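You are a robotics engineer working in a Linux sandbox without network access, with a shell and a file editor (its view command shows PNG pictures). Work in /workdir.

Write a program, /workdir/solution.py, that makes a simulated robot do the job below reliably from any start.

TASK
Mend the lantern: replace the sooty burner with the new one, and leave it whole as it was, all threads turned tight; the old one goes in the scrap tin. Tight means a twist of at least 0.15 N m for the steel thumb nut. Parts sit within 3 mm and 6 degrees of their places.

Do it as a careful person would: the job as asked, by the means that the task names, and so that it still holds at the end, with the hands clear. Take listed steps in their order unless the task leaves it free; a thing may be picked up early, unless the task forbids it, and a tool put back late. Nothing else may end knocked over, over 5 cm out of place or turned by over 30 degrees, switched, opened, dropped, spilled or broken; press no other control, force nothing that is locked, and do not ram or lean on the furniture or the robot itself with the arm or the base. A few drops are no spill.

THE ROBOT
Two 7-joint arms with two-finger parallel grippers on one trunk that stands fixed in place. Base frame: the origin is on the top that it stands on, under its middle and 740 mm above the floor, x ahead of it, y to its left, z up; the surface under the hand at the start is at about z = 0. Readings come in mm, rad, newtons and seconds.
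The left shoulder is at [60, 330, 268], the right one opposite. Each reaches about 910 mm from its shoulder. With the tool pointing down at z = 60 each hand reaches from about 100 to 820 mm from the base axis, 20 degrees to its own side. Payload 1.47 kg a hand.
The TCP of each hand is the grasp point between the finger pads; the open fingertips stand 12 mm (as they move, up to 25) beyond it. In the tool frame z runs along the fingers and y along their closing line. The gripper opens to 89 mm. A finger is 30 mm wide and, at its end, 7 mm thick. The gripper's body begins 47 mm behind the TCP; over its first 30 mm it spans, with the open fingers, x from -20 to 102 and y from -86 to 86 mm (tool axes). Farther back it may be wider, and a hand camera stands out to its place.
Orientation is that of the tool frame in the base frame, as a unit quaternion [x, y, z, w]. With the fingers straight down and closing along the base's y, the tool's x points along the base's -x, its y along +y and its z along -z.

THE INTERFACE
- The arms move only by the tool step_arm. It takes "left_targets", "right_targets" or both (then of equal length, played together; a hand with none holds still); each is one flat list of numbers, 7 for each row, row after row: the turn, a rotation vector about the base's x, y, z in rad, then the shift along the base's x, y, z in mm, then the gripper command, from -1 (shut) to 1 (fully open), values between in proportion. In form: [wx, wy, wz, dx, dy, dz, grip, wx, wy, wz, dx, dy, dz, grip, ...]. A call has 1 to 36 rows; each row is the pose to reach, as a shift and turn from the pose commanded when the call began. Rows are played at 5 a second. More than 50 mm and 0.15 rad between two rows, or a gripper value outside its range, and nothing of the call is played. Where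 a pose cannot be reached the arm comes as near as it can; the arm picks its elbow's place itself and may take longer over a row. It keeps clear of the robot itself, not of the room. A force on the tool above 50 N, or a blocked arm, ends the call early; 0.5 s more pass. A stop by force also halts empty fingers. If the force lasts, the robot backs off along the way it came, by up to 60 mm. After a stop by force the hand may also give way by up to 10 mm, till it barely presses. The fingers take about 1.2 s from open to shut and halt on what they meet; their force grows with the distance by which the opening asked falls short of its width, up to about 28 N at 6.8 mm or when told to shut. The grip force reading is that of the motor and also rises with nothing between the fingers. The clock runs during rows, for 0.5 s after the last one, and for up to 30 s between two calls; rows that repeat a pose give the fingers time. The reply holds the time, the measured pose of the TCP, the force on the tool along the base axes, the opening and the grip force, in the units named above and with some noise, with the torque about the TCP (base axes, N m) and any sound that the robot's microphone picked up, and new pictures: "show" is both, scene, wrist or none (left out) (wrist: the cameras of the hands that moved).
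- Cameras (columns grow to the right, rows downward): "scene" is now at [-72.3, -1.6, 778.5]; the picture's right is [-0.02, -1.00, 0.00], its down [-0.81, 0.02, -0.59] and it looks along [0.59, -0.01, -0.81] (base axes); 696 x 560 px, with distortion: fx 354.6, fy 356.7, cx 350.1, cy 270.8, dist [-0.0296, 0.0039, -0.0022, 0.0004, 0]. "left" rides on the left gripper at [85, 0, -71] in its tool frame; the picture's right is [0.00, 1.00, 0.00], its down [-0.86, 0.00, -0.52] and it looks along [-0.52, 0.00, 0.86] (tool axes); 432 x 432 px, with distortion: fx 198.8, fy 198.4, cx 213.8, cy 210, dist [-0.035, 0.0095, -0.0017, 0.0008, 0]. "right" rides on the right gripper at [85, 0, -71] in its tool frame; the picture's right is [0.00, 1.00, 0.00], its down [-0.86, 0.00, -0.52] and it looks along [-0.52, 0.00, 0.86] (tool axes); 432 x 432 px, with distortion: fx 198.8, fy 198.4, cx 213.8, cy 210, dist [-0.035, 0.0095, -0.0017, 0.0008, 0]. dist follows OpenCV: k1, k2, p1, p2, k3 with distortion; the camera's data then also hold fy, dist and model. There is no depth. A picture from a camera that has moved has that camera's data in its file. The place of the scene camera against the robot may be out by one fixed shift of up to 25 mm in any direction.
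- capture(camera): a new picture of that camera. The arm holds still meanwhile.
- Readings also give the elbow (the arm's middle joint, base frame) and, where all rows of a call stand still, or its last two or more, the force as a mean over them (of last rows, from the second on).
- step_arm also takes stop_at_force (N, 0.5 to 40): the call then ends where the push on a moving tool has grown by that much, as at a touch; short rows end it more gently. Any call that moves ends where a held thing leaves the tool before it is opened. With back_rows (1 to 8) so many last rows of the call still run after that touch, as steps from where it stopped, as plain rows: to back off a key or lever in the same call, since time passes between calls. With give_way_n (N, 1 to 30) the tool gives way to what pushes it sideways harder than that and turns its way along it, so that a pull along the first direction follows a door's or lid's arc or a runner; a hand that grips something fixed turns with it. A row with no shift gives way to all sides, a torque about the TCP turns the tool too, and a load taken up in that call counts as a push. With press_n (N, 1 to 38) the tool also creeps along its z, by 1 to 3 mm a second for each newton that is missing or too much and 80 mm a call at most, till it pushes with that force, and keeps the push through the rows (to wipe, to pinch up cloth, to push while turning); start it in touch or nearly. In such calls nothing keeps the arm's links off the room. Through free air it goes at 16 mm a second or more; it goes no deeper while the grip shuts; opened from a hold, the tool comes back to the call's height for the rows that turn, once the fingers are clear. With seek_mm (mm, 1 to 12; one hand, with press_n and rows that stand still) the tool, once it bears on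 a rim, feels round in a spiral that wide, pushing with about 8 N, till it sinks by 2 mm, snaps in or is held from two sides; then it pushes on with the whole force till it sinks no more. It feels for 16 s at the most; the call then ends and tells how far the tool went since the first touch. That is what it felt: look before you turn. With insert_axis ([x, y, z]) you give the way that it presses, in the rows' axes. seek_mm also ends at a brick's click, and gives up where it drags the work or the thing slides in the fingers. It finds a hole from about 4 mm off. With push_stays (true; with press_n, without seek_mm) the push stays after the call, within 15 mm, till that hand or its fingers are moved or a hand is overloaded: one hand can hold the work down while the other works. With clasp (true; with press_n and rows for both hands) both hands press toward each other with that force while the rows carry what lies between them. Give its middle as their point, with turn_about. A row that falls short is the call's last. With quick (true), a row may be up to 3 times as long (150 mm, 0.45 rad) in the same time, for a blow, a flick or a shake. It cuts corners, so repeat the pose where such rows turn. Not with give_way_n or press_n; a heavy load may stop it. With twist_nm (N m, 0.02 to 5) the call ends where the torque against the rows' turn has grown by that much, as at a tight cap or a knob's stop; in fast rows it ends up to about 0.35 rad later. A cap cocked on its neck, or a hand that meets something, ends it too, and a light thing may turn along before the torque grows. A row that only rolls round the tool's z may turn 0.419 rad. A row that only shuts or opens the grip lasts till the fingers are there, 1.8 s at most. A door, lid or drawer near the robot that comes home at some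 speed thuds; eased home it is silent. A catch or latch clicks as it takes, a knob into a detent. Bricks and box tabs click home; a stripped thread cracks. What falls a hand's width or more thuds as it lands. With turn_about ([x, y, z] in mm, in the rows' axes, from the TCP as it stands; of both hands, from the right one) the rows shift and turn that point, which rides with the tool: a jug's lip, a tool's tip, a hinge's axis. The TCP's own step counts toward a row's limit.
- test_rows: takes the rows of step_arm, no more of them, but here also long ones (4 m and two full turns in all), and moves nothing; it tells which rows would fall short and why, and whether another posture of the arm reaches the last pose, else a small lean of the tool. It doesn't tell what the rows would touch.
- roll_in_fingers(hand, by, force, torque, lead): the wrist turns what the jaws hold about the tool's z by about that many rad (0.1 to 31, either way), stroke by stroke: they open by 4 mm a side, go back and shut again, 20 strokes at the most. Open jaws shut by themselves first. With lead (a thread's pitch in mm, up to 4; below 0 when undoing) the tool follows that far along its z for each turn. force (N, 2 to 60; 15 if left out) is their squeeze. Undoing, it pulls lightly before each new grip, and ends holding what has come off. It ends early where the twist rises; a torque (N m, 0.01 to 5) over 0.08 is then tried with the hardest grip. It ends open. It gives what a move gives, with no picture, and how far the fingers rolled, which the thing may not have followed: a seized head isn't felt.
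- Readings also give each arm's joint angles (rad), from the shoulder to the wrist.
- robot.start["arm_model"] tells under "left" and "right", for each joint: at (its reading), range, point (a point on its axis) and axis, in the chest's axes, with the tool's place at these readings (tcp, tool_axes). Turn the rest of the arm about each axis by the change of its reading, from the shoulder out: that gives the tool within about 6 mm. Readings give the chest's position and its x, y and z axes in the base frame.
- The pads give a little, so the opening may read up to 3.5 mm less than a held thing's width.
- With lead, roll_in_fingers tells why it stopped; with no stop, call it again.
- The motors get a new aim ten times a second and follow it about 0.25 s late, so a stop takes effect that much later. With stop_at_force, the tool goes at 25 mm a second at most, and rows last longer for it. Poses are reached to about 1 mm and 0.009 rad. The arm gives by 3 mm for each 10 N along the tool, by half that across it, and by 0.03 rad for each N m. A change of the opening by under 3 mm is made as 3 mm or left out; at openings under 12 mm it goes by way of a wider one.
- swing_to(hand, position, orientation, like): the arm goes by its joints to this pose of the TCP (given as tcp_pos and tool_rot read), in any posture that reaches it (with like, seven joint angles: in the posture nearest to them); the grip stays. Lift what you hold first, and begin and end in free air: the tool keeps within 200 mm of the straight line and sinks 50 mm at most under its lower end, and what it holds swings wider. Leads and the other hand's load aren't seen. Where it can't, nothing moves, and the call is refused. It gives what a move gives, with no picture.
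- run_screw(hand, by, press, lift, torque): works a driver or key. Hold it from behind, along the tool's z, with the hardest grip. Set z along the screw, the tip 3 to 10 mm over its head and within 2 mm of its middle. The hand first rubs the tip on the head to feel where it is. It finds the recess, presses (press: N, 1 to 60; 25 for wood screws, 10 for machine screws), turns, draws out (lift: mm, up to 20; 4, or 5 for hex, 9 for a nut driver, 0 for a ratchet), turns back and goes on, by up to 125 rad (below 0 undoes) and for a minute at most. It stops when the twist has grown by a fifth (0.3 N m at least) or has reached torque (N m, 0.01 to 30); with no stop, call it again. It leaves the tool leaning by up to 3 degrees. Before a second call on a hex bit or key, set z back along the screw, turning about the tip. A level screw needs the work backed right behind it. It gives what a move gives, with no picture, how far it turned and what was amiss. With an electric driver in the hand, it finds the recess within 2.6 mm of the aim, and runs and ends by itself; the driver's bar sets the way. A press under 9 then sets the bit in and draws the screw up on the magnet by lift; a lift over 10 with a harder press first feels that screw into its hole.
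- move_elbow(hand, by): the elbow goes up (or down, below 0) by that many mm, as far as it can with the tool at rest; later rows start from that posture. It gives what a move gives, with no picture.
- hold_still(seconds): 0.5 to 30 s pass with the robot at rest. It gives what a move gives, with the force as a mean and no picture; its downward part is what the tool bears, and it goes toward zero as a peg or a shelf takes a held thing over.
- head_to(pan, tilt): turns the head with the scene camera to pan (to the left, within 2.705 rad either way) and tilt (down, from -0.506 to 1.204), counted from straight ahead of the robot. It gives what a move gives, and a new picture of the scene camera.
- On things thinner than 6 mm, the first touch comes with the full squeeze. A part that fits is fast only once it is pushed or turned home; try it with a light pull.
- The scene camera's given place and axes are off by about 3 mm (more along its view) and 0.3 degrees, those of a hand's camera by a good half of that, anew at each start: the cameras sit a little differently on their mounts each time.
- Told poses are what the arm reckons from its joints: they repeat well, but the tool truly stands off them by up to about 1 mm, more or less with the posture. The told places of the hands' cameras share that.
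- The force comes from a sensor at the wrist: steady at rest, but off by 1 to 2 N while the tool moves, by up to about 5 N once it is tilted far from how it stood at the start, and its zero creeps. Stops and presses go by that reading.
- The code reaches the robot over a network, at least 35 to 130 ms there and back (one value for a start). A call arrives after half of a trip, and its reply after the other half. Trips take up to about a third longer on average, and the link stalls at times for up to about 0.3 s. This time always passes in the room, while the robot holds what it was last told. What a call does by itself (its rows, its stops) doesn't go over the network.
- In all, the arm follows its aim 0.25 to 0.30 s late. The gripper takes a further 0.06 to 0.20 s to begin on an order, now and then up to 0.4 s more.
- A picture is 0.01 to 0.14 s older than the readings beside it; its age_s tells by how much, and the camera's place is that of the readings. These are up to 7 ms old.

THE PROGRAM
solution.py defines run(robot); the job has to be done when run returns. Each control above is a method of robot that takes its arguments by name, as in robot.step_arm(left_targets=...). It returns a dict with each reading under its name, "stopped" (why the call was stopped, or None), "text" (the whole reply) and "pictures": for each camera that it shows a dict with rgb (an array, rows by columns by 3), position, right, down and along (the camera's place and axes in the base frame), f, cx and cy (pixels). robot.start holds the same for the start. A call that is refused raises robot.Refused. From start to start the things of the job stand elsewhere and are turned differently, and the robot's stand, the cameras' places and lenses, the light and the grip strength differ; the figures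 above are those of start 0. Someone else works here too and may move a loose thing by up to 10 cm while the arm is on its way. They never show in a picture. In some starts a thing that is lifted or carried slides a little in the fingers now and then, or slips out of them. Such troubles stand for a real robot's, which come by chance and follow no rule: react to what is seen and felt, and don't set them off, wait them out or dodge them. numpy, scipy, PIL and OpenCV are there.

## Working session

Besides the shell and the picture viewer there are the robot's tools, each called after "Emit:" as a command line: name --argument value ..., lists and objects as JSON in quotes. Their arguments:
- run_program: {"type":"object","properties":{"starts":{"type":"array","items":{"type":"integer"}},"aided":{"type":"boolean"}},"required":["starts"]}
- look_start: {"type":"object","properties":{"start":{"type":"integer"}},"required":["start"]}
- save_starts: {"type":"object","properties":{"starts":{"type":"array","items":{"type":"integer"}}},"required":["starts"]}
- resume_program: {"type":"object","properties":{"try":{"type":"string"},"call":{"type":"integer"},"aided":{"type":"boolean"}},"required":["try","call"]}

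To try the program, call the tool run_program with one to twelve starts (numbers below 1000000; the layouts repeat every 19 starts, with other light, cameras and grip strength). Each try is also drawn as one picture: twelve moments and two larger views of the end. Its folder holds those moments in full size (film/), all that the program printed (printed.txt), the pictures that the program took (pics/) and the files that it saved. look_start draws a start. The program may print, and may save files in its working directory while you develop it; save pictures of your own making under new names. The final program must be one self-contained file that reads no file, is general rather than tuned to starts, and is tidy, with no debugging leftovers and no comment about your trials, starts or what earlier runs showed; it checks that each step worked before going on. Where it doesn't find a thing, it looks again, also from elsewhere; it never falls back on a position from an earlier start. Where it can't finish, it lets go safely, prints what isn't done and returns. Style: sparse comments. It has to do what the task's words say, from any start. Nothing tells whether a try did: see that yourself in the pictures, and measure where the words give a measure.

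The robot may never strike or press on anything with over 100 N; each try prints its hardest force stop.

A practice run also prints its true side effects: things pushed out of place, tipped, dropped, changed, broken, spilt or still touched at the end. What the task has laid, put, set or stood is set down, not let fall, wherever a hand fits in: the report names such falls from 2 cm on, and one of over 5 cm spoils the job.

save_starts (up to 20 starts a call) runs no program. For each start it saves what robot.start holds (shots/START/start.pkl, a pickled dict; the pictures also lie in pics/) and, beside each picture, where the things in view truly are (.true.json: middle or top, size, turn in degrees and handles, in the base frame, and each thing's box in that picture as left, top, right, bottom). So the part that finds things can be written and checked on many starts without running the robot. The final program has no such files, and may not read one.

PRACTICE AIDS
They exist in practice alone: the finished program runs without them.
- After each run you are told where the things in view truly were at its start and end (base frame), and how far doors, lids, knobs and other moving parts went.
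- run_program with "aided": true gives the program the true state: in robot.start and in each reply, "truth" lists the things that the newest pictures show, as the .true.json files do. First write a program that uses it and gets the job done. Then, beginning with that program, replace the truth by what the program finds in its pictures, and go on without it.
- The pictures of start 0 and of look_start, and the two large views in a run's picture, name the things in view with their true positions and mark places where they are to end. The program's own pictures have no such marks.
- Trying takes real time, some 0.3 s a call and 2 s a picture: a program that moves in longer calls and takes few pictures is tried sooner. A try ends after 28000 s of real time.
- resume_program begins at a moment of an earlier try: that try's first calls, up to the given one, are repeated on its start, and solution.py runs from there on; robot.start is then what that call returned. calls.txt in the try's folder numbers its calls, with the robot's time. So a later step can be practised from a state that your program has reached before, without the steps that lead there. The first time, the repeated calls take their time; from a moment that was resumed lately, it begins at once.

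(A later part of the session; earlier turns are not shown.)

```bash
cd /workdir; python3 -c "
import json
for s in range(19):
    d=json.load(open(f'shots/{s}/pics/000_scene.true.json'))
    print(s)
    for t in (d if isinstance(d,list) else d.get('things',d)): print('  ',t)
" | cut -c1-260; python3 -c "import cv2,scipy,numpy;print(cv2.__version__,scipy.__version__,numpy.__version__)"; pip list 2>/dev/null
```

```text
0
   {'name': 'lantern base', 'centre': [647.0, 75.0, 84.0], 'size': [132.0, 132.0, 167.0], 'yaw': -151.0, 'tilt': 0, 'foot_top_z': [0.0, 167.0], 'box': [299, 192, 344, 241]}
   {'name': 'new burner', 'centre': [400.0, -20.0, 21.0], 'size': [58.0, 70.0, 42.0], 'yaw': 110.0, 'tilt': 0, 'foot_top_z': [0.0, 42.0], 'box': [345, 280, 368, 306]}
   {'name': 'lantern globe', 'centre': [647.0, 75.0, 100.0], 'size': [76.0, 76.0, 100.0], 'yaw': -151.0, 'tilt': 0, 'foot_top_z': [50.0, 150.0], 'box': [305, 191, 333, 217]}
   {'name': 'lantern hood', 'centre': [647.0, 75.0, 178.0], 'size': [124.0, 61.0, 68.0], 'yaw': -151.0, 'tilt': 0, 'foot_top_z': [144.0, 212.0], 'box': [305, 164, 331, 199]}
   {'name': 'steel thumb nut', 'centre': [693.0, 100.0, 163.0], 'size': [24.0, 24.0, 15.0], 'yaw': -151.0, 'tilt': 0, 'foot_top_z': [156.0, 171.0], 'box': [303, 164, 313, 173]}
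   {'name': 'steel thumb nut', 'centre': [602.0, 50.0, 163.0], 'size': [24.0, 24.0, 15.0], 'yaw': -151.0, 'tilt': 0, 'foot_top_z': [156.0, 171.0], 'box': [322, 186, 331, 196]}
   {'name': 'sooty burner', 'centre': [644.0, 80.0, 57.0], 'size': [58.0, 70.0, 42.0], 'yaw': -151.0, 'tilt': 0, 'foot_top_z': [36.0, 78.0], 'box': [306, 203, 330, 220]}
   {'name': 'lan scrap', 'top': [268.0, 45.0, 4.0], 'size': [114.0, 94.0], 'yaw': -172.0}
   {'name': 'scrap tin', 'centre': [268.0, 45.0, 14.0], 'size': [120.0, 100.0, 28.0], 'yaw': -172.0, 'tilt': 0, 'foot_top_z': [0.0, 28.0], 'box': [305, 314, 354, 371]}
1
   {'name': 'lantern base', 'centre': [330.0, 72.0, 84.0], 'size': [132.0, 132.0, 167.0], 'yaw': -134.0, 'tilt': 0, 'foot_top_z': [0.0, 167.0], 'box': [242, 187, 306, 265]}
   {'name': 'new burner', 'centre': [128.0, 25.0, 21.0], 'size': [58.0, 70.0, 42.0], 'yaw': -80.0, 'tilt': 0, 'foot_top_z': [0.0, 42.0], 'box': [295, 298, 322, 326]}
   {'name': 'lantern globe', 'centre': [330.0, 72.0, 100.0], 'size': [76.0, 76.0, 100.0], 'yaw': -134.0, 'tilt': 0, 'foot_top_z': [50.0, 150.0], 'box': [253, 206, 286, 238]}
   {'name': 'lantern hood', 'centre': [330.0, 72.0, 178.0], 'size': [124.0, 61.0, 68.0], 'yaw': -134.0, 'tilt': 0, 'foot_top_z': [144.0, 212.0], 'box': [242, 185, 292, 221]}
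   {'name': 'steel thumb nut', 'centre': [366.0, 110.0, 163.0], 'size': [24.0, 24.0, 15.0], 'yaw': -134.0, 'tilt': 0, 'foot_top_z': [156.0, 171.0], 'box': [237, 182, 250, 194]}
   {'name': 'steel thumb nut', 'centre': [294.0, 35.0, 163.0], 'size': [24.0, 24.0, 15.0], 'yaw': -134.0, 'tilt': 0, 'foot_top_z': [156.0, 171.0], 'box': [278, 206, 291, 219]}
   {'name': 'sooty burner', 'centre': [325.0, 77.0, 57.0], 'size': [58.0, 70.0, 42.0], 'yaw': -134.0, 'tilt': 0, 'foot_top_z': [36.0, 78.0], 'box': [262, 217, 288, 245]}
   {'name': 'lan scrap', 'top': [66.0, -136.0, 4.0], 'size': [114.0, 94.0], 'yaw': -148.0}
   {'name': 'lantern leaflet', 'centre': [608.0, 4.0, 133.0], 'size': [420.0, 193.0, 265.0], 'yaw': -138.0, 'tilt': 0, 'foot_top_z': [0.0, 265.0], 'box': [212, 6, 375, 210]}
2
   {'name': 'lantern base', 'centre': [684.0, 33.0, 84.0], 'size': [132.0, 132.0, 167.0], 'yaw': -131.0, 'tilt': 0, 'foot_top_z': [0.0, 167.0], 'box': [306, 186, 346, 243]}
   {'name': 'new burner', 'centre': [445.0, -33.0, 21.0], 'size': [58.0, 70.0, 42.0], 'yaw': -134.0, 'tilt': 0, 'foot_top_z': [0.0, 42.0], 'box': [340, 273, 361, 294]}
   {'name': 'lantern globe', 'centre': [684.0, 33.0, 100.0], 'size': [76.0, 76.0, 100.0], 'yaw': -131.0, 'tilt': 0, 'foot_top_z': [50.0, 150.0], 'box': [312, 197, 335, 220]}
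   {'name': 'lantern hood', 'centre': [684.0, 33.0, 178.0], 'size': [124.0, 61.0, 68.0], 'yaw': -131.0, 'tilt': 0, 'foot_top_z': [144.0, 212.0], 'box': [306, 172, 341, 200]}
   {'name': 'steel thumb nut', 'centre': [718.0, 72.0, 163.0], 'size': [24.0, 24.0, 15.0], 'yaw': -131.0, 'tilt': 0, 'foot_top_z': [156.0, 171.0], 'box': [305, 176, 313, 184]}
   {'name': 'steel thumb nut', 'centre': [650.0, -7.0, 163.0], 'size': [24.0, 24.0, 15.0], 'yaw': -131.0, 'tilt': 0, 'foot_top_z': [156.0, 171.0], 'box': [332, 190, 340, 198]}
   {'name': 'sooty burner', 'centre': [679.0, 37.0, 57.0], 'size': [58.0, 70.0, 42.0], 'yaw': -131.0, 'tilt': 0, 'foot_top_z': [36.0, 78.0], 'box': [315, 208, 334, 226]}
   {'name': 'lan scrap', 'top': [297.0, 103.0, 4.0], 'size': [114.0, 94.0], 'yaw': 149.0}
   {'name': 'scrap tin', 'centre': [297.0, 103.0, 14.0], 'size': [120.0, 100.0, 28.0], 'yaw': 149.0, 'tilt': 0, 'foot_top_z': [0.0, 28.0], 'box': [271, 307, 327, 363]}
   {'name': 'lantern leaflet', 'centre': [752.0, -297.0, 133.0], 'size': [420.0, 193.0, 265.0], 'yaw': 168.0, 'tilt': 0, 'foot_top_z': [0.0, 265.0], 'box': [388, 110, 462, 259]}
3
   {'name': 'lantern base', 'centre': [38.0, 187.0, 84.0], 'size': [132.0, 132.0, 167.0], 'yaw': -101.0, 'tilt': 0, 'foot_top_z': [0.0, 167.0], 'box': [263, 272, 327, 330]}
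   {'name': 'new burner', 'centre': [212.0, 52.0, 21.0], 'size': [58.0, 70.0, 42.0], 'yaw': 144.0, 'tilt': 0, 'foot_top_z': [0.0, 42.0], 'box': [360, 242, 382, 265]}
   {'name': 'lantern globe', 'centre': [38.0, 187.0, 100.0], 'size': [76.0, 76.0, 100.0], 'yaw': -101.0, 'tilt': 0, 'foot_top_z': [50.0, 150.0], 'box': [276, 279, 310, 311]}
   {'name': 'lantern hood', 'centre': [38.0, 187.0, 178.0], 'size': [124.0, 61.0, 68.0], 'yaw': -101.0, 'tilt': 0, 'foot_top_z': [144.0, 212.0], 'box': [266, 269, 317, 303]}
   {'name': 'steel thumb nut', 'centre': [48.0, 238.0, 163.0], 'size': [24.0, 24.0, 15.0], 'yaw': -101.0, 'tilt': 0, 'foot_top_z': [156.0, 171.0], 'box': [258, 266, 271, 280]}
   {'name': 'steel thumb nut', 'centre': [28.0, 136.0, 163.0], 'size': [24.0, 24.0, 15.0], 'yaw': -101.0, 'tilt': 0, 'foot_top_z': [156.0, 171.0], 'box': [303, 289, 316, 302]}
   {'name': 'sooty burner', 'centre': [32.0, 189.0, 57.0], 'size': [58.0, 70.0, 42.0], 'yaw': -101.0, 'tilt': 0, 'foot_top_z': [36.0, 78.0], 'box': [285, 296, 308, 316]}
   {'name': 'lan scrap', 'top': [83.0, -143.0, 4.0], 'size': [114.0, 94.0], 'yaw': -105.0}
   {'name': 'lantern leaflet', 'centre': [350.0, 487.0, 133.0], 'size': [420.0, 193.0, 265.0], 'yaw': -88.0, 'tilt': 0, 'foot_top_z': [0.0, 265.0], 'box': [117, 63, 316, 219]}
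4
   {'name': 'lantern base', 'centre': [170.0, 116.0, 84.0], 'size': [132.0, 132.0, 167.0], 'yaw': -90.0, 'tilt': 0, 'foot_top_z': [0.0, 167.0], 'box': [276, 251, 342, 313]}
   {'name': 'new burner', 'centre': [132.0, -17.0, 21.0], 'size': [58.0, 70.0, 42.0], 'yaw': -7.0, 'tilt': 0, 'foot_top_z': [0.0, 42.0], 'box': [355, 289, 387, 316]}
   {'name': 'lantern globe', 'centre': [170.0, 116.0, 100.0], 'size': [76.0, 76.0, 100.0], 'yaw': -90.0, 'tilt': 0, 'foot_top_z': [50.0, 150.0], 'box': [291, 263, 328, 288]}
   {'name': 'lantern hood', 'centre': [170.0, 116.0, 178.0], 'size': [124.0, 61.0, 68.0], 'yaw': -90.0, 'tilt': 0, 'foot_top_z': [144.0, 212.0], 'box': [273, 238, 339, 274]}
   {'name': 'steel thumb nut', 'centre': [171.0, 168.0, 163.0], 'size': [24.0, 24.0, 15.0], 'yaw': -90.0, 'tilt': 0, 'foot_top_z': [156.0, 171.0], 'box': [271, 246, 284, 259]}
   {'name': 'steel thumb nut', 'centre': [170.0, 64.0, 163.0], 'size': [24.0, 24.0, 15.0], 'yaw': -90.0, 'tilt': 0, 'foot_top_z': [156.0, 171.0], 'box': [327, 249, 340, 264]}
   {'name': 'sooty burner', 'centre': [164.0, 116.0, 57.0], 'size': [58.0, 70.0, 42.0], 'yaw': -90.0, 'tilt': 0, 'foot_top_z': [36.0, 78.0], 'box': [298, 266, 325, 296]}
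   {'name': 'lan scrap', 'top': [315.0, -247.0, 4.0], 'size': [114.0, 94.0], 'yaw': -98.0}
   {'name': 'lantern leaflet', 'centre': [514.0, 283.0, 133.0], 'size': [420.0, 193.0, 265.0], 'yaw': -97.0, 'tilt': 0, 'foot_top_z': [0.0, 265.0], 'box': [157, 49, 349, 202]}
   {'name': 'scrap tin', 'centre': [315.0, -247.0, 14.0], 'size': [120.0, 100.0, 28.0], 'yaw': -98.0, 'tilt': 0, 'foot_top_z': [0.0, 28.0], 'box': [443, 212, 498, 260]}
5
   {'name': 'lantern base', 'centre': [191.0, 174.0, 84.0], 'size': [132.0, 132.0, 167.0], 'yaw': -104.0, 'tilt': 0, 'foot_top_z': [0.0, 167.0], 'box': [260, 242, 330, 321]}
   {'name': 'new burner', 'centre': [373.0, -96.0, 21.0], 'size': [58.0, 70.0, 42.0], 'yaw': 145.0, 'tilt': 0, 'foot_top_z': [0.0, 42.0], 'box': [420, 222, 449, 247]}
   {'name': 'lantern globe', 'centre': [191.0, 174.0, 100.0], 'size': [76.0, 76.0, 100.0], 'yaw': -104.0, 'tilt': 0, 'foot_top_z': [50.0, 150.0], 'box': [274, 259, 314, 293]}
   {'name': 'lantern hood', 'centre': [191.0, 174.0, 178.0], 'size': [124.0, 61.0, 68.0], 'yaw': -104.0, 'tilt': 0, 'foot_top_z': [144.0, 212.0], 'box': [257, 237, 323, 276]}
   {'name': 'steel thumb nut', 'centre': [204.0, 224.0, 163.0], 'size': [24.0, 24.0, 15.0], 'yaw': -104.0, 'tilt': 0, 'foot_top_z': [156.0, 171.0], 'box': [254, 236, 270, 252]}
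   {'name': 'steel thumb nut', 'centre': [179.0, 123.0, 163.0], 'size': [24.0, 24.0, 15.0], 'yaw': -104.0, 'tilt': 0, 'foot_top_z': [156.0, 171.0], 'box': [308, 258, 323, 273]}
   {'name': 'sooty burner', 'centre': [185.0, 175.0, 57.0], 'size': [58.0, 70.0, 42.0], 'yaw': -104.0, 'tilt': 0, 'foot_top_z': [36.0, 78.0], 'box': [282, 269, 311, 301]}
   {'name': 'lan scrap', 'top': [218.0, -68.0, 4.0], 'size': [114.0, 94.0], 'yaw': -69.0}
   {'name': 'lantern leaflet', 'centre': [525.0, 373.0, 133.0], 'size': [420.0, 193.0, 265.0], 'yaw': -99.0, 'tilt': 0, 'foot_top_z': [0.0, 265.0], 'box': [140, 22, 343, 208]}
   {'name': 'scrap tin', 'centre': [218.0, -68.0, 14.0], 'size': [120.0, 100.0, 28.0], 'yaw': -69.0, 'tilt': 0, 'foot_top_z': [0.0, 28.0], 'box': [382, 266, 449, 323]}
6
   {'name': 'lantern base', 'centre': [100.0, 151.0, 84.0], 'size': [132.0, 132.0, 167.0], 'yaw': -124.0, 'tilt': 0, 'foot_top_z': [0.0, 167.0], 'box': [283, 251, 341, 327]}
   {'name': 'new burner', 'centre': [386.0, -63.0, 21.0], 'size': [58.0, 70.0, 42.0], 'yaw': 87.0, 'tilt': 0, 'foot_top_z': [0.0, 42.0], 'box': [413, 196, 437, 221]}
   {'name': 'lantern globe', 'centre': [100.0, 151.0, 100.0], 'size': [76.0, 76.0, 100.0], 'yaw': -124.0, 'tilt': 0, 'foot_top_z': [50.0, 150.0], 'box': [289, 272, 326, 304]}
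   {'name': 'lantern hood', 'centre': [100.0, 151.0, 178.0], 'size': [124.0, 61.0, 68.0], 'yaw': -124.0, 'tilt': 0, 'foot_top_z': [144.0, 212.0], 'box': [284, 254, 328, 300]}
   {'name': 'steel thumb nut', 'centre': [129.0, 194.0, 163.0], 'size': [24.0, 24.0, 15.0], 'yaw': -124.0, 'tilt': 0, 'foot_top_z': [156.0, 171.0], 'box': [278, 245, 291, 259]}
   {'name': 'steel thumb nut', 'centre': [71.0, 108.0, 163.0], 'size': [24.0, 24.0, 15.0], 'yaw': -124.0, 'tilt': 0, 'foot_top_z': [156.0, 171.0], 'box': [314, 284, 328, 299]}
   {'name': 'sooty burner', 'centre': [95.0, 155.0, 57.0], 'size': [58.0, 70.0, 42.0], 'yaw': -124.0, 'tilt': 0, 'foot_top_z': [36.0, 78.0], 'box': [293, 281, 320, 306]}
   {'name': 'lan scrap', 'top': [218.0, -80.0, 4.0], 'size': [114.0, 94.0], 'yaw': -67.0}
   {'name': 'lantern leaflet', 'centre': [447.0, 440.0, 133.0], 'size': [420.0, 193.0, 265.0], 'yaw': -89.0, 'tilt': 0, 'foot_top_z': [0.0, 265.0], 'box': [126, 31, 329, 198]}
   {'name': 'scrap tin', 'centre': [218.0, -80.0, 14.0], 'size': [120.0, 100.0, 28.0], 'yaw': -67.0, 'tilt': 0, 'foot_top_z': [0.0, 28.0], 'box': [392, 246, 454, 296]}
7
   {'name': 'lantern base', 'centre': [620.0, -7.0, 84.0], 'size': [132.0, 132.0, 167.0], 'yaw': -158.0, 'tilt': 0, 'foot_top_z': [0.0, 167.0], 'box': [359, 227, 404, 277]}
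   {'name': 'new burner', 'centre': [569.0, 137.0, 21.0], 'size': [58.0, 70.0, 42.0], 'yaw': 82.0, 'tilt': 0, 'foot_top_z': [0.0, 42.0], 'box': [319, 255, 340, 276]}
   {'name': 'lantern globe', 'centre': [620.0, -7.0, 100.0], 'size': [76.0, 76.0, 100.0], 'yaw': -158.0, 'tilt': 0, 'foot_top_z': [50.0, 150.0], 'box': [369, 226, 397, 253]}
   {'name': 'lantern hood', 'centre': [620.0, -7.0, 178.0], 'size': [124.0, 61.0, 68.0], 'yaw': -158.0, 'tilt': 0, 'foot_top_z': [144.0, 212.0], 'box': [373, 201, 397, 238]}
   {'name': 'steel thumb nut', 'centre': [668.0, 12.0, 163.0], 'size': [24.0, 24.0, 15.0], 'yaw': -158.0, 'tilt': 0, 'foot_top_z': [156.0, 171.0], 'box': [374, 199, 384, 208]}
   {'name': 'steel thumb nut', 'centre': [571.0, -26.0, 163.0], 'size': [24.0, 24.0, 15.0], 'yaw': -158.0, 'tilt': 0, 'foot_top_z': [156.0, 171.0], 'box': [387, 226, 398, 235]}
   {'name': 'sooty burner', 'centre': [617.0, -1.0, 57.0], 'size': [58.0, 70.0, 42.0], 'yaw': -158.0, 'tilt': 0, 'foot_top_z': [36.0, 78.0], 'box': [367, 239, 393, 256]}
   {'name': 'lan scrap', 'top': [401.0, 13.0, 4.0], 'size': [114.0, 94.0], 'yaw': 12.0}
   {'name': 'scrap tin', 'centre': [401.0, 13.0, 14.0], 'size': [120.0, 100.0, 28.0], 'yaw': 12.0, 'tilt': 0, 'foot_top_z': [0.0, 28.0], 'box': [348, 296, 392, 345]}
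8
   {'name': 'lantern base', 'centre': [234.0, 402.0, 84.0], 'size': [132.0, 132.0, 167.0], 'yaw': -111.0, 'tilt': 0, 'foot_top_z': [0.0, 167.0], 'box': [303, 210, 342, 249]}
   {'name': 'new burner', 'centre': [222.0, 235.0, 21.0], 'size': [58.0, 70.0, 42.0], 'yaw': -176.0, 'tilt': 0, 'foot_top_z': [0.0, 42.0], 'box': [352, 251, 377, 273]}
   {'name': 'lantern globe', 'centre': [234.0, 402.0, 100.0], 'size': [76.0, 76.0, 100.0], 'yaw': -111.0, 'tilt': 0, 'foot_top_z': [50.0, 150.0]}
   {'name': 'lantern hood', 'centre': [234.0, 402.0, 178.0], 'size': [124.0, 61.0, 68.0], 'yaw': -111.0, 'tilt': 0, 'foot_top_z': [144.0, 212.0]}
   {'name': 'steel thumb nut', 'centre': [253.0, 450.0, 163.0], 'size': [24.0, 24.0, 15.0], 'yaw': -111.0, 'tilt': 0, 'foot_top_z': [156.0, 171.0]}
   {'name': 'steel thumb nut', 'centre': [215.0, 354.0, 163.0], 'size': [24.0, 24.0, 15.0], 'yaw': -111.0, 'tilt': 0, 'foot_top_z': [156.0, 171.0]}
   {'name': 'sooty burner', 'centre': [228.0, 404.0, 57.0], 'size': [58.0, 70.0, 42.0], 'yaw': -111.0, 'tilt': 0, 'foot_top_z': [36.0, 78.0]}
   {'name': 'lan scrap', 'top': [34.0, 141.0, 4.0], 'size': [114.0, 94.0], 'yaw': -146.0}
9
   {'name': 'lantern base', 'centre': [250.0, 345.0, 84.0], 'size': [132.0, 132.0, 167.0], 'yaw': -43.0, 'tilt': 0, 'foot_top_z': [0.0, 167.0], 'box': [308, 193, 358, 259]}
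   {'name': 'new burner', 'centre': [232.0, 142.0, 21.0], 'size': [58.0, 70.0, 42.0], 'yaw': 87.0, 'tilt': 0, 'foot_top_z': [0.0, 42.0], 'box': [382, 268, 407, 294]}
   {'name': 'lantern globe', 'centre': [250.0, 345.0, 100.0], 'size': [76.0, 76.0, 100.0], 'yaw': -43.0, 'tilt': 0, 'foot_top_z': [50.0, 150.0], 'box': [320, 207, 347, 235]}
   {'name': 'lantern hood', 'centre': [250.0, 345.0, 178.0], 'size': [124.0, 61.0, 68.0], 'yaw': -43.0, 'tilt': 0, 'foot_top_z': [144.0, 212.0], 'box': [327, 185, 357, 215]}
   {'name': 'steel thumb nut', 'centre': [212.0, 381.0, 163.0], 'size': [24.0, 24.0, 15.0], 'yaw': -43.0, 'tilt': 0, 'foot_top_z': [156.0, 171.0]}
   {'name': 'steel thumb nut', 'centre': [288.0, 310.0, 163.0], 'size': [24.0, 24.0, 15.0], 'yaw': -43.0, 'tilt': 0, 'foot_top_z': [156.0, 171.0], 'box': [347, 188, 358, 200]}
   {'name': 'sooty burner', 'centre': [245.0, 341.0, 57.0], 'size': [58.0, 70.0, 42.0], 'yaw': -43.0, 'tilt': 0, 'foot_top_z': [36.0, 78.0], 'box': [320, 216, 343, 243]}
   {'name': 'lan scrap', 'top': [157.0, -8.0, 4.0], 'size': [114.0, 94.0], 'yaw': -147.0}
   {'name': 'scrap tin', 'centre': [157.0, -8.0, 14.0], 'size': [120.0, 100.0, 28.0], 'yaw': -147.0, 'tilt': 0, 'foot_top_z': [0.0, 28.0], 'box': [412, 312, 462, 368]}
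10
   {'name': 'lantern base', 'centre': [356.0, 72.0, 84.0], 'size': [132.0, 132.0, 167.0], 'yaw': -168.0, 'tilt': 0, 'foot_top_z': [0.0, 167.0], 'box': [327, 234, 375, 278]}
   {'name': 'new burner', 'centre': [215.0, 160.0, 21.0], 'size': [58.0, 70.0, 42.0], 'yaw': 82.0, 'tilt': 0, 'foot_top_z': [0.0, 42.0], 'box': [297, 284, 320, 310]}
   {'name': 'lantern globe', 'centre': [356.0, 72.0, 100.0], 'size': [76.0, 76.0, 100.0], 'yaw': -168.0, 'tilt': 0, 'foot_top_z': [50.0, 150.0], 'box': [336, 229, 366, 254]}
   {'name': 'lantern hood', 'centre': [356.0, 72.0, 178.0], 'size': [124.0, 61.0, 68.0], 'yaw': -168.0, 'tilt': 0, 'foot_top_z': [144.0, 212.0], 'box': [338, 206, 364, 247]}
   {'name': 'steel thumb nut', 'centre': [407.0, 83.0, 163.0], 'size': [24.0, 24.0, 15.0], 'yaw': -168.0, 'tilt': 0, 'foot_top_z': [156.0, 171.0], 'box': [345, 198, 354, 207]}
   {'name': 'steel thumb nut', 'centre': [305.0, 62.0, 163.0], 'size': [24.0, 24.0, 15.0], 'yaw': -168.0, 'tilt': 0, 'foot_top_z': [156.0, 171.0], 'box': [347, 234, 358, 245]}
   {'name': 'sooty burner', 'centre': [355.0, 78.0, 57.0], 'size': [58.0, 70.0, 42.0], 'yaw': -168.0, 'tilt': 0, 'foot_top_z': [36.0, 78.0], 'box': [335, 237, 361, 257]}
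   {'name': 'lan scrap', 'top': [169.0, -47.0, 4.0], 'size': [114.0, 94.0], 'yaw': -113.0}
   {'name': 'scrap tin', 'centre': [169.0, -47.0, 14.0], 'size': [120.0, 100.0, 28.0], 'yaw': -113.0, 'tilt': 0, 'foot_top_z': [0.0, 28.0], 'box': [358, 296, 418, 354]}
11
   {'name': 'lantern base', 'centre': [194.0, -78.0, 84.0], 'size': [132.0, 132.0, 167.0], 'yaw': 58.0, 'tilt': 0, 'foot_top_z': [0.0, 167.0], 'box': [332, 248, 392, 319]}
   {'name': 'new burner', 'centre': [-88.0, -97.0, 21.0], 'size': [58.0, 70.0, 42.0], 'yaw': -164.0, 'tilt': 0, 'foot_top_z': [0.0, 42.0], 'box': [378, 405, 414, 438]}
   {'name': 'lantern globe', 'centre': [194.0, -78.0, 100.0], 'size': [76.0, 76.0, 100.0], 'yaw': 58.0, 'tilt': 0, 'foot_top_z': [50.0, 150.0], 'box': [344, 266, 381, 294]}
   {'name': 'lantern hood', 'centre': [194.0, -78.0, 178.0], 'size': [124.0, 61.0, 68.0], 'yaw': 58.0, 'tilt': 0, 'foot_top_z': [144.0, 212.0], 'box': [332, 243, 394, 279]}
   {'name': 'steel thumb nut', 'centre': [167.0, -122.0, 163.0], 'size': [24.0, 24.0, 15.0], 'yaw': 58.0, 'tilt': 0, 'foot_top_z': [156.0, 171.0], 'box': [384, 262, 397, 276]}
   {'name': 'steel thumb nut', 'centre': [222.0, -34.0, 163.0], 'size': [24.0, 24.0, 15.0], 'yaw': 58.0, 'tilt': 0, 'foot_top_z': [156.0, 171.0], 'box': [332, 242, 345, 256]}
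   {'name': 'sooty burner', 'centre': [200.0, -81.0, 57.0], 'size': [58.0, 70.0, 42.0], 'yaw': 58.0, 'tilt': 0, 'foot_top_z': [36.0, 78.0], 'box': [348, 274, 375, 297]}
   {'name': 'lan scrap', 'top': [89.0, 82.0, 4.0], 'size': [114.0, 94.0], 'yaw': 124.0}
12
   {'name': 'lantern base', 'centre': [291.0, 74.0, 84.0], 'size': [132.0, 132.0, 167.0], 'yaw': -139.0, 'tilt': 0, 'foot_top_z': [0.0, 167.0], 'box': [306, 224, 355, 297]}
   {'name': 'new burner', 'centre': [140.0, 188.0, 21.0], 'size': [58.0, 70.0, 42.0], 'yaw': -114.0, 'tilt': 0, 'foot_top_z': [0.0, 42.0], 'box': [268, 312, 293, 341]}
   {'name': 'lantern globe', 'centre': [291.0, 74.0, 100.0], 'size': [76.0, 76.0, 100.0], 'yaw': -139.0, 'tilt': 0, 'foot_top_z': [50.0, 150.0], 'box': [313, 248, 342, 273]}
   {'name': 'lantern hood', 'centre': [291.0, 74.0, 178.0], 'size': [124.0, 61.0, 68.0], 'yaw': -139.0, 'tilt': 0, 'foot_top_z': [144.0, 212.0], 'box': [311, 227, 347, 265]}
   {'name': 'steel thumb nut', 'centre': [330.0, 108.0, 163.0], 'size': [24.0, 24.0, 15.0], 'yaw': -139.0, 'tilt': 0, 'foot_top_z': [156.0, 171.0], 'box': [307, 220, 318, 231]}
   {'name': 'steel thumb nut', 'centre': [252.0, 40.0, 163.0], 'size': [24.0, 24.0, 15.0], 'yaw': -139.0, 'tilt': 0, 'foot_top_z': [156.0, 171.0], 'box': [335, 251, 347, 263]}
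   {'name': 'sooty burner', 'centre': [287.0, 79.0, 57.0], 'size': [58.0, 70.0, 42.0], 'yaw': -139.0, 'tilt': 0, 'foot_top_z': [36.0, 78.0], 'box': [315, 256, 340, 277]}
   {'name': 'lan scrap', 'top': [95.0, -116.0, 4.0], 'size': [114.0, 94.0], 'yaw': -170.0}
   {'name': 'lantern leaflet', 'centre': [599.0, 292.0, 133.0], 'size': [420.0, 193.0, 265.0], 'yaw': -145.0, 'tilt': 0, 'foot_top_z': [0.0, 265.0], 'box': [214, 98, 329, 245]}
13
   {'name': 'lantern base', 'centre': [110.0, 185.0, 84.0], 'size': [132.0, 132.0, 167.0], 'yaw': -88.0, 'tilt': 0, 'foot_top_z': [0.0, 167.0], 'box': [266, 281, 335, 346]}
   {'name': 'new burner', 'centre': [199.0, 44.0, 21.0], 'size': [58.0, 70.0, 42.0], 'yaw': -164.0, 'tilt': 0, 'foot_top_z': [0.0, 42.0], 'box': [361, 281, 393, 307]}
   {'name': 'lantern globe', 'centre': [110.0, 185.0, 100.0], 'size': [76.0, 76.0, 100.0], 'yaw': -88.0, 'tilt': 0, 'foot_top_z': [50.0, 150.0], 'box': [281, 288, 320, 322]}
   {'name': 'lantern hood', 'centre': [110.0, 185.0, 178.0], 'size': [124.0, 61.0, 68.0], 'yaw': -88.0, 'tilt': 0, 'foot_top_z': [144.0, 212.0], 'box': [263, 272, 328, 309]}
   {'name': 'steel thumb nut', 'centre': [109.0, 237.0, 163.0], 'size': [24.0, 24.0, 15.0], 'yaw': -88.0, 'tilt': 0, 'foot_top_z': [156.0, 171.0], 'box': [260, 275, 275, 290]}
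   {'name': 'steel thumb nut', 'centre': [112.0, 133.0, 163.0], 'size': [24.0, 24.0, 15.0], 'yaw': -88.0, 'tilt': 0, 'foot_top_z': [156.0, 171.0], 'box': [315, 289, 329, 303]}
   {'name': 'sooty burner', 'centre': [104.0, 184.0, 57.0], 'size': [58.0, 70.0, 42.0], 'yaw': -88.0, 'tilt': 0, 'foot_top_z': [36.0, 78.0], 'box': [289, 300, 317, 330]}
   {'name': 'lan scrap', 'top': [377.0, -139.0, 4.0], 'size': [114.0, 94.0], 'yaw': -53.0}
   {'name': 'lantern leaflet', 'centre': [467.0, 521.0, 133.0], 'size': [420.0, 193.0, 265.0], 'yaw': -80.0, 'tilt': 0, 'foot_top_z': [0.0, 265.0], 'box': [110, 53, 313, 199]}
   {'name': 'scrap tin', 'centre': [377.0, -139.0, 14.0], 'size': [120.0, 100.0, 28.0], 'yaw': -53.0, 'tilt': 0, 'foot_top_z': [0.0, 28.0], 'box': [438, 220, 502, 272]}
14
   {'name': 'lantern base', 'centre': [600.0, -11.0, 84.0], 'size': [132.0, 132.0, 167.0], 'yaw': -166.0, 'tilt': 0, 'foot_top_z': [0.0, 167.0], 'box': [353, 219, 401, 271]}
   {'name': 'new burner', 'centre': [400.0, 50.0, 21.0], 'size': [58.0, 70.0, 42.0], 'yaw': 64.0, 'tilt': 0, 'foot_top_z': [0.0, 42.0], 'box': [335, 299, 360, 325]}
   {'name': 'lantern globe', 'centre': [600.0, -11.0, 100.0], 'size': [76.0, 76.0, 100.0], 'yaw': -166.0, 'tilt': 0, 'foot_top_z': [50.0, 150.0], 'box': [364, 216, 394, 245]}
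   {'name': 'lantern hood', 'centre': [600.0, -11.0, 178.0], 'size': [124.0, 61.0, 68.0], 'yaw': -166.0, 'tilt': 0, 'foot_top_z': [144.0, 212.0], 'box': [367, 188, 393, 229]}
   {'name': 'steel thumb nut', 'centre': [650.0, 2.0, 163.0], 'size': [24.0, 24.0, 15.0], 'yaw': -166.0, 'tilt': 0, 'foot_top_z': [156.0, 171.0], 'box': [371, 186, 381, 195]}
   {'name': 'steel thumb nut', 'centre': [550.0, -24.0, 163.0], 'size': [24.0, 24.0, 15.0], 'yaw': -166.0, 'tilt': 0, 'foot_top_z': [156.0, 171.0], 'box': [380, 215, 392, 226]}
   {'name': 'sooty burner', 'centre': [599.0, -5.0, 57.0], 'size': [58.0, 70.0, 42.0], 'yaw': -166.0, 'tilt': 0, 'foot_top_z': [36.0, 78.0], 'box': [362, 229, 389, 248]}
   {'name': 'lan scrap', 'top': [392.0, -108.0, 4.0], 'size': [114.0, 94.0], 'yaw': -177.0}
   {'name': 'scrap tin', 'centre': [392.0, -108.0, 14.0], 'size': [120.0, 100.0, 28.0], 'yaw': -177.0, 'tilt': 0, 'foot_top_z': [0.0, 28.0], 'box': [393, 293, 442, 344]}
15
   {'name': 'lantern base', 'centre': [345.0, -16.0, 84.0], 'size': [132.0, 132.0, 167.0], 'yaw': 65.0, 'tilt': 0, 'foot_top_z': [0.0, 167.0], 'box': [294, 186, 347, 251]}
   {'name': 'new burner', 'centre': [100.0, -71.0, 21.0], 'size': [58.0, 70.0, 42.0], 'yaw': -100.0, 'tilt': 0, 'foot_top_z': [0.0, 42.0], 'box': [349, 295, 374, 326]}
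   {'name': 'lantern globe', 'centre': [345.0, -16.0, 100.0], 'size': [76.0, 76.0, 100.0], 'yaw': 65.0, 'tilt': 0, 'foot_top_z': [50.0, 150.0], 'box': [305, 201, 335, 227]}
   {'name': 'lantern hood', 'centre': [345.0, -16.0, 178.0], 'size': [124.0, 61.0, 68.0], 'yaw': 65.0, 'tilt': 0, 'foot_top_z': [144.0, 212.0], 'box': [290, 178, 344, 208]}
   {'name': 'steel thumb nut', 'centre': [323.0, -63.0, 163.0], 'size': [24.0, 24.0, 15.0], 'yaw': 65.0, 'tilt': 0, 'foot_top_z': [156.0, 171.0], 'box': [334, 191, 345, 202]}
   {'name': 'steel thumb nut', 'centre': [367.0, 32.0, 163.0], 'size': [24.0, 24.0, 15.0], 'yaw': 65.0, 'tilt': 0, 'foot_top_z': [156.0, 171.0], 'box': [289, 181, 300, 193]}
   {'name': 'sooty burner', 'centre': [350.0, -18.0, 57.0], 'size': [58.0, 70.0, 42.0], 'yaw': 65.0, 'tilt': 0, 'foot_top_z': [36.0, 78.0], 'box': [310, 206, 333, 230]}
   {'name': 'lan scrap', 'top': [160.0, 56.0, 4.0], 'size': [114.0, 94.0], 'yaw': 125.0}
   {'name': 'lantern leaflet', 'centre': [336.0, -479.0, 133.0], 'size': [420.0, 193.0, 265.0], 'yaw': 115.0, 'tilt': 0, 'foot_top_z': [0.0, 265.0], 'box': [407, 103, 621, 272]}
16
   {'name': 'lantern base', 'centre': [595.0, 88.0, 84.0], 'size': [132.0, 132.0, 167.0], 'yaw': 173.0, 'tilt': 0, 'foot_top_z': [0.0, 167.0], 'box': [279, 221, 324, 269]}
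   {'name': 'new burner', 'centre': [389.0, 55.0, 21.0], 'size': [58.0, 70.0, 42.0], 'yaw': -162.0, 'tilt': 0, 'foot_top_z': [0.0, 42.0], 'box': [299, 296, 326, 318]}
   {'name': 'lantern globe', 'centre': [595.0, 88.0, 100.0], 'size': [76.0, 76.0, 100.0], 'yaw': 173.0, 'tilt': 0, 'foot_top_z': [50.0, 150.0], 'box': [284, 219, 312, 245]}
   {'name': 'lantern hood', 'centre': [595.0, 88.0, 178.0], 'size': [124.0, 61.0, 68.0], 'yaw': 173.0, 'tilt': 0, 'foot_top_z': [144.0, 212.0], 'box': [284, 194, 307, 231]}
   {'name': 'steel thumb nut', 'centre': [647.0, 82.0, 163.0], 'size': [24.0, 24.0, 15.0], 'yaw': 173.0, 'tilt': 0, 'foot_top_z': [156.0, 171.0], 'box': [293, 192, 302, 199]}
   {'name': 'steel thumb nut', 'centre': [543.0, 94.0, 163.0], 'size': [24.0, 24.0, 15.0], 'yaw': 173.0, 'tilt': 0, 'foot_top_z': [156.0, 171.0], 'box': [286, 219, 296, 229]}
   {'name': 'sooty burner', 'centre': [596.0, 94.0, 57.0], 'size': [58.0, 70.0, 42.0], 'yaw': 173.0, 'tilt': 0, 'foot_top_z': [36.0, 78.0], 'box': [285, 231, 310, 248]}
   {'name': 'lan scrap', 'top': [359.0, -103.0, 4.0], 'size': [114.0, 94.0], 'yaw': -172.0}
   {'name': 'scrap tin', 'centre': [359.0, -103.0, 14.0], 'size': [120.0, 100.0, 28.0], 'yaw': -172.0, 'tilt': 0, 'foot_top_z': [0.0, 28.0], 'box': [352, 289, 399, 339]}
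17
   {'name': 'lantern base', 'centre': [506.0, -82.0, 84.0], 'size': [132.0, 132.0, 167.0], 'yaw': 179.0, 'tilt': 0, 'foot_top_z': [0.0, 167.0], 'box': [326, 228, 366, 267]}
   {'name': 'new burner', 'centre': [489.0, 98.0, 21.0], 'size': [58.0, 70.0, 42.0], 'yaw': -136.0, 'tilt': 0, 'foot_top_z': [0.0, 42.0], 'box': [281, 249, 301, 267]}
   {'name': 'lantern globe', 'centre': [506.0, -82.0, 100.0], 'size': [76.0, 76.0, 100.0], 'yaw': 179.0, 'tilt': 0, 'foot_top_z': [50.0, 150.0], 'box': [333, 223, 358, 246]}
   {'name': 'lantern hood', 'centre': [506.0, -82.0, 178.0], 'size': [124.0, 61.0, 68.0], 'yaw': 179.0, 'tilt': 0, 'foot_top_z': [144.0, 212.0], 'box': [334, 201, 356, 235]}
   {'name': 'steel thumb nut', 'centre': [558.0, -83.0, 163.0], 'size': [24.0, 24.0, 15.0], 'yaw': 179.0, 'tilt': 0, 'foot_top_z': [156.0, 171.0], 'box': [339, 198, 347, 205]}
   {'name': 'steel thumb nut', 'centre': [454.0, -81.0, 163.0], 'size': [24.0, 24.0, 15.0], 'yaw': 179.0, 'tilt': 0, 'foot_top_z': [156.0, 171.0], 'box': [343, 223, 352, 233]}
   {'name': 'sooty burner', 'centre': [506.0, -75.0, 57.0], 'size': [58.0, 70.0, 42.0], 'yaw': 179.0, 'tilt': 0, 'foot_top_z': [36.0, 78.0], 'box': [333, 233, 354, 249]}
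   {'name': 'lan scrap', 'top': [300.0, 37.0, 4.0], 'size': [114.0, 94.0], 'yaw': -158.0}
   {'name': 'scrap tin', 'centre': [300.0, 37.0, 14.0], 'size': [120.0, 100.0, 28.0], 'yaw': -158.0, 'tilt': 0, 'foot_top_z': [0.0, 28.0], 'box': [290, 286, 339, 335]}
18
   {'name': 'lantern base', 'centre': [234.0, 222.0, 84.0], 'size': [132.0, 132.0, 167.0], 'yaw': -56.0, 'tilt': 0, 'foot_top_z': [0.0, 167.0], 'box': [257, 244, 317, 307]}
   {'name': 'new burner', 'centre': [219.0, -9.0, 21.0], 'size': [58.0, 70.0, 42.0], 'yaw': -150.0, 'tilt': 0, 'foot_top_z': [0.0, 42.0], 'box': [363, 286, 389, 308]}
   {'name': 'lantern globe', 'centre': [234.0, 222.0, 100.0], 'size': [76.0, 76.0, 100.0], 'yaw': -56.0, 'tilt': 0, 'foot_top_z': [50.0, 150.0], 'box': [271, 256, 302, 285]}
   {'name': 'lantern hood', 'centre': [234.0, 222.0, 178.0], 'size': [124.0, 61.0, 68.0], 'yaw': -56.0, 'tilt': 0, 'foot_top_z': [144.0, 212.0], 'box': [256, 240, 307, 270]}
   {'name': 'steel thumb nut', 'centre': [205.0, 265.0, 163.0], 'size': [24.0, 24.0, 15.0], 'yaw': -56.0, 'tilt': 0, 'foot_top_z': [156.0, 171.0], 'box': [253, 257, 264, 268]}
   {'name': 'steel thumb nut', 'centre': [264.0, 179.0, 163.0], 'size': [24.0, 24.0, 15.0], 'yaw': -56.0, 'tilt': 0, 'foot_top_z': [156.0, 171.0], 'box': [296, 239, 306, 251]}
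   {'name': 'sooty burner', 'centre': [229.0, 218.0, 57.0], 'size': [58.0, 70.0, 42.0], 'yaw': -56.0, 'tilt': 0, 'foot_top_z': [36.0, 78.0], 'box': [278, 265, 301, 291]}
   {'name': 'lan scrap', 'top': [335.0, -222.0, 4.0], 'size': [114.0, 94.0], 'yaw': -101.0}
   {'name': 'lantern leaflet', 'centre': [561.0, 251.0, 133.0], 'size': [420.0, 193.0, 265.0], 'yaw': -102.0, 'tilt': 0, 'foot_top_z': [0.0, 265.0], 'box': [228, 88, 379, 232]}
4.12.0 1.16.1 2.3.5
```

```bash
cd /workdir; mkdir -p dev; cat > dev/mont.py <<'E'
import sys,cv2,numpy as np
def mont(files,out,cols=3,scale=1.0):
    ims=[cv2.imread(f) if isinstance(f,str) else f for f in files]
    ims=[cv2.resize(i,None,fx=scale,fy=scale,interpolation=cv2.INTER_AREA if scale<1 else cv2.INTER_CUBIC) for i in ims]
    h=max(i.shape[0] for i in ims);w=max(i.shape[1] for i in ims)
    rows=(len(ims)+cols-1)//cols
    M=np.zeros((rows*h,cols*w,3),np.uint8)
    for k,i in enumerate(ims):
        M[k//cols*h:k//cols*h+i.shape[0],k%cols*w:k%cols*w+i.shape[1]]=i
        if isinstance(files[k],str): cv2.putText(M,files[k][-34:],(k%cols*w+3,k//cols*h+12),0,0.4,(0,255,255),1)
    cv2.imwrite(out,M)
if __name__=='__main__':
    mont(sys.argv[4:],sys.argv[1],int(sys.argv[2]),float(sys.argv[3]))
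E
python3 dev/mont.py dev/a.png 3 0.9 $(for s in 1 2 3 4 5 6 7 8 9; do echo shots/$s/pics/000_scene.png; done); python3 dev/mont.py dev/b.png 3 0.9 $(for s in 10 11 12 13 14 15 16 17 18; do echo shots/$s/pics/000_scene.png; done)
```

```text
(no output)
```

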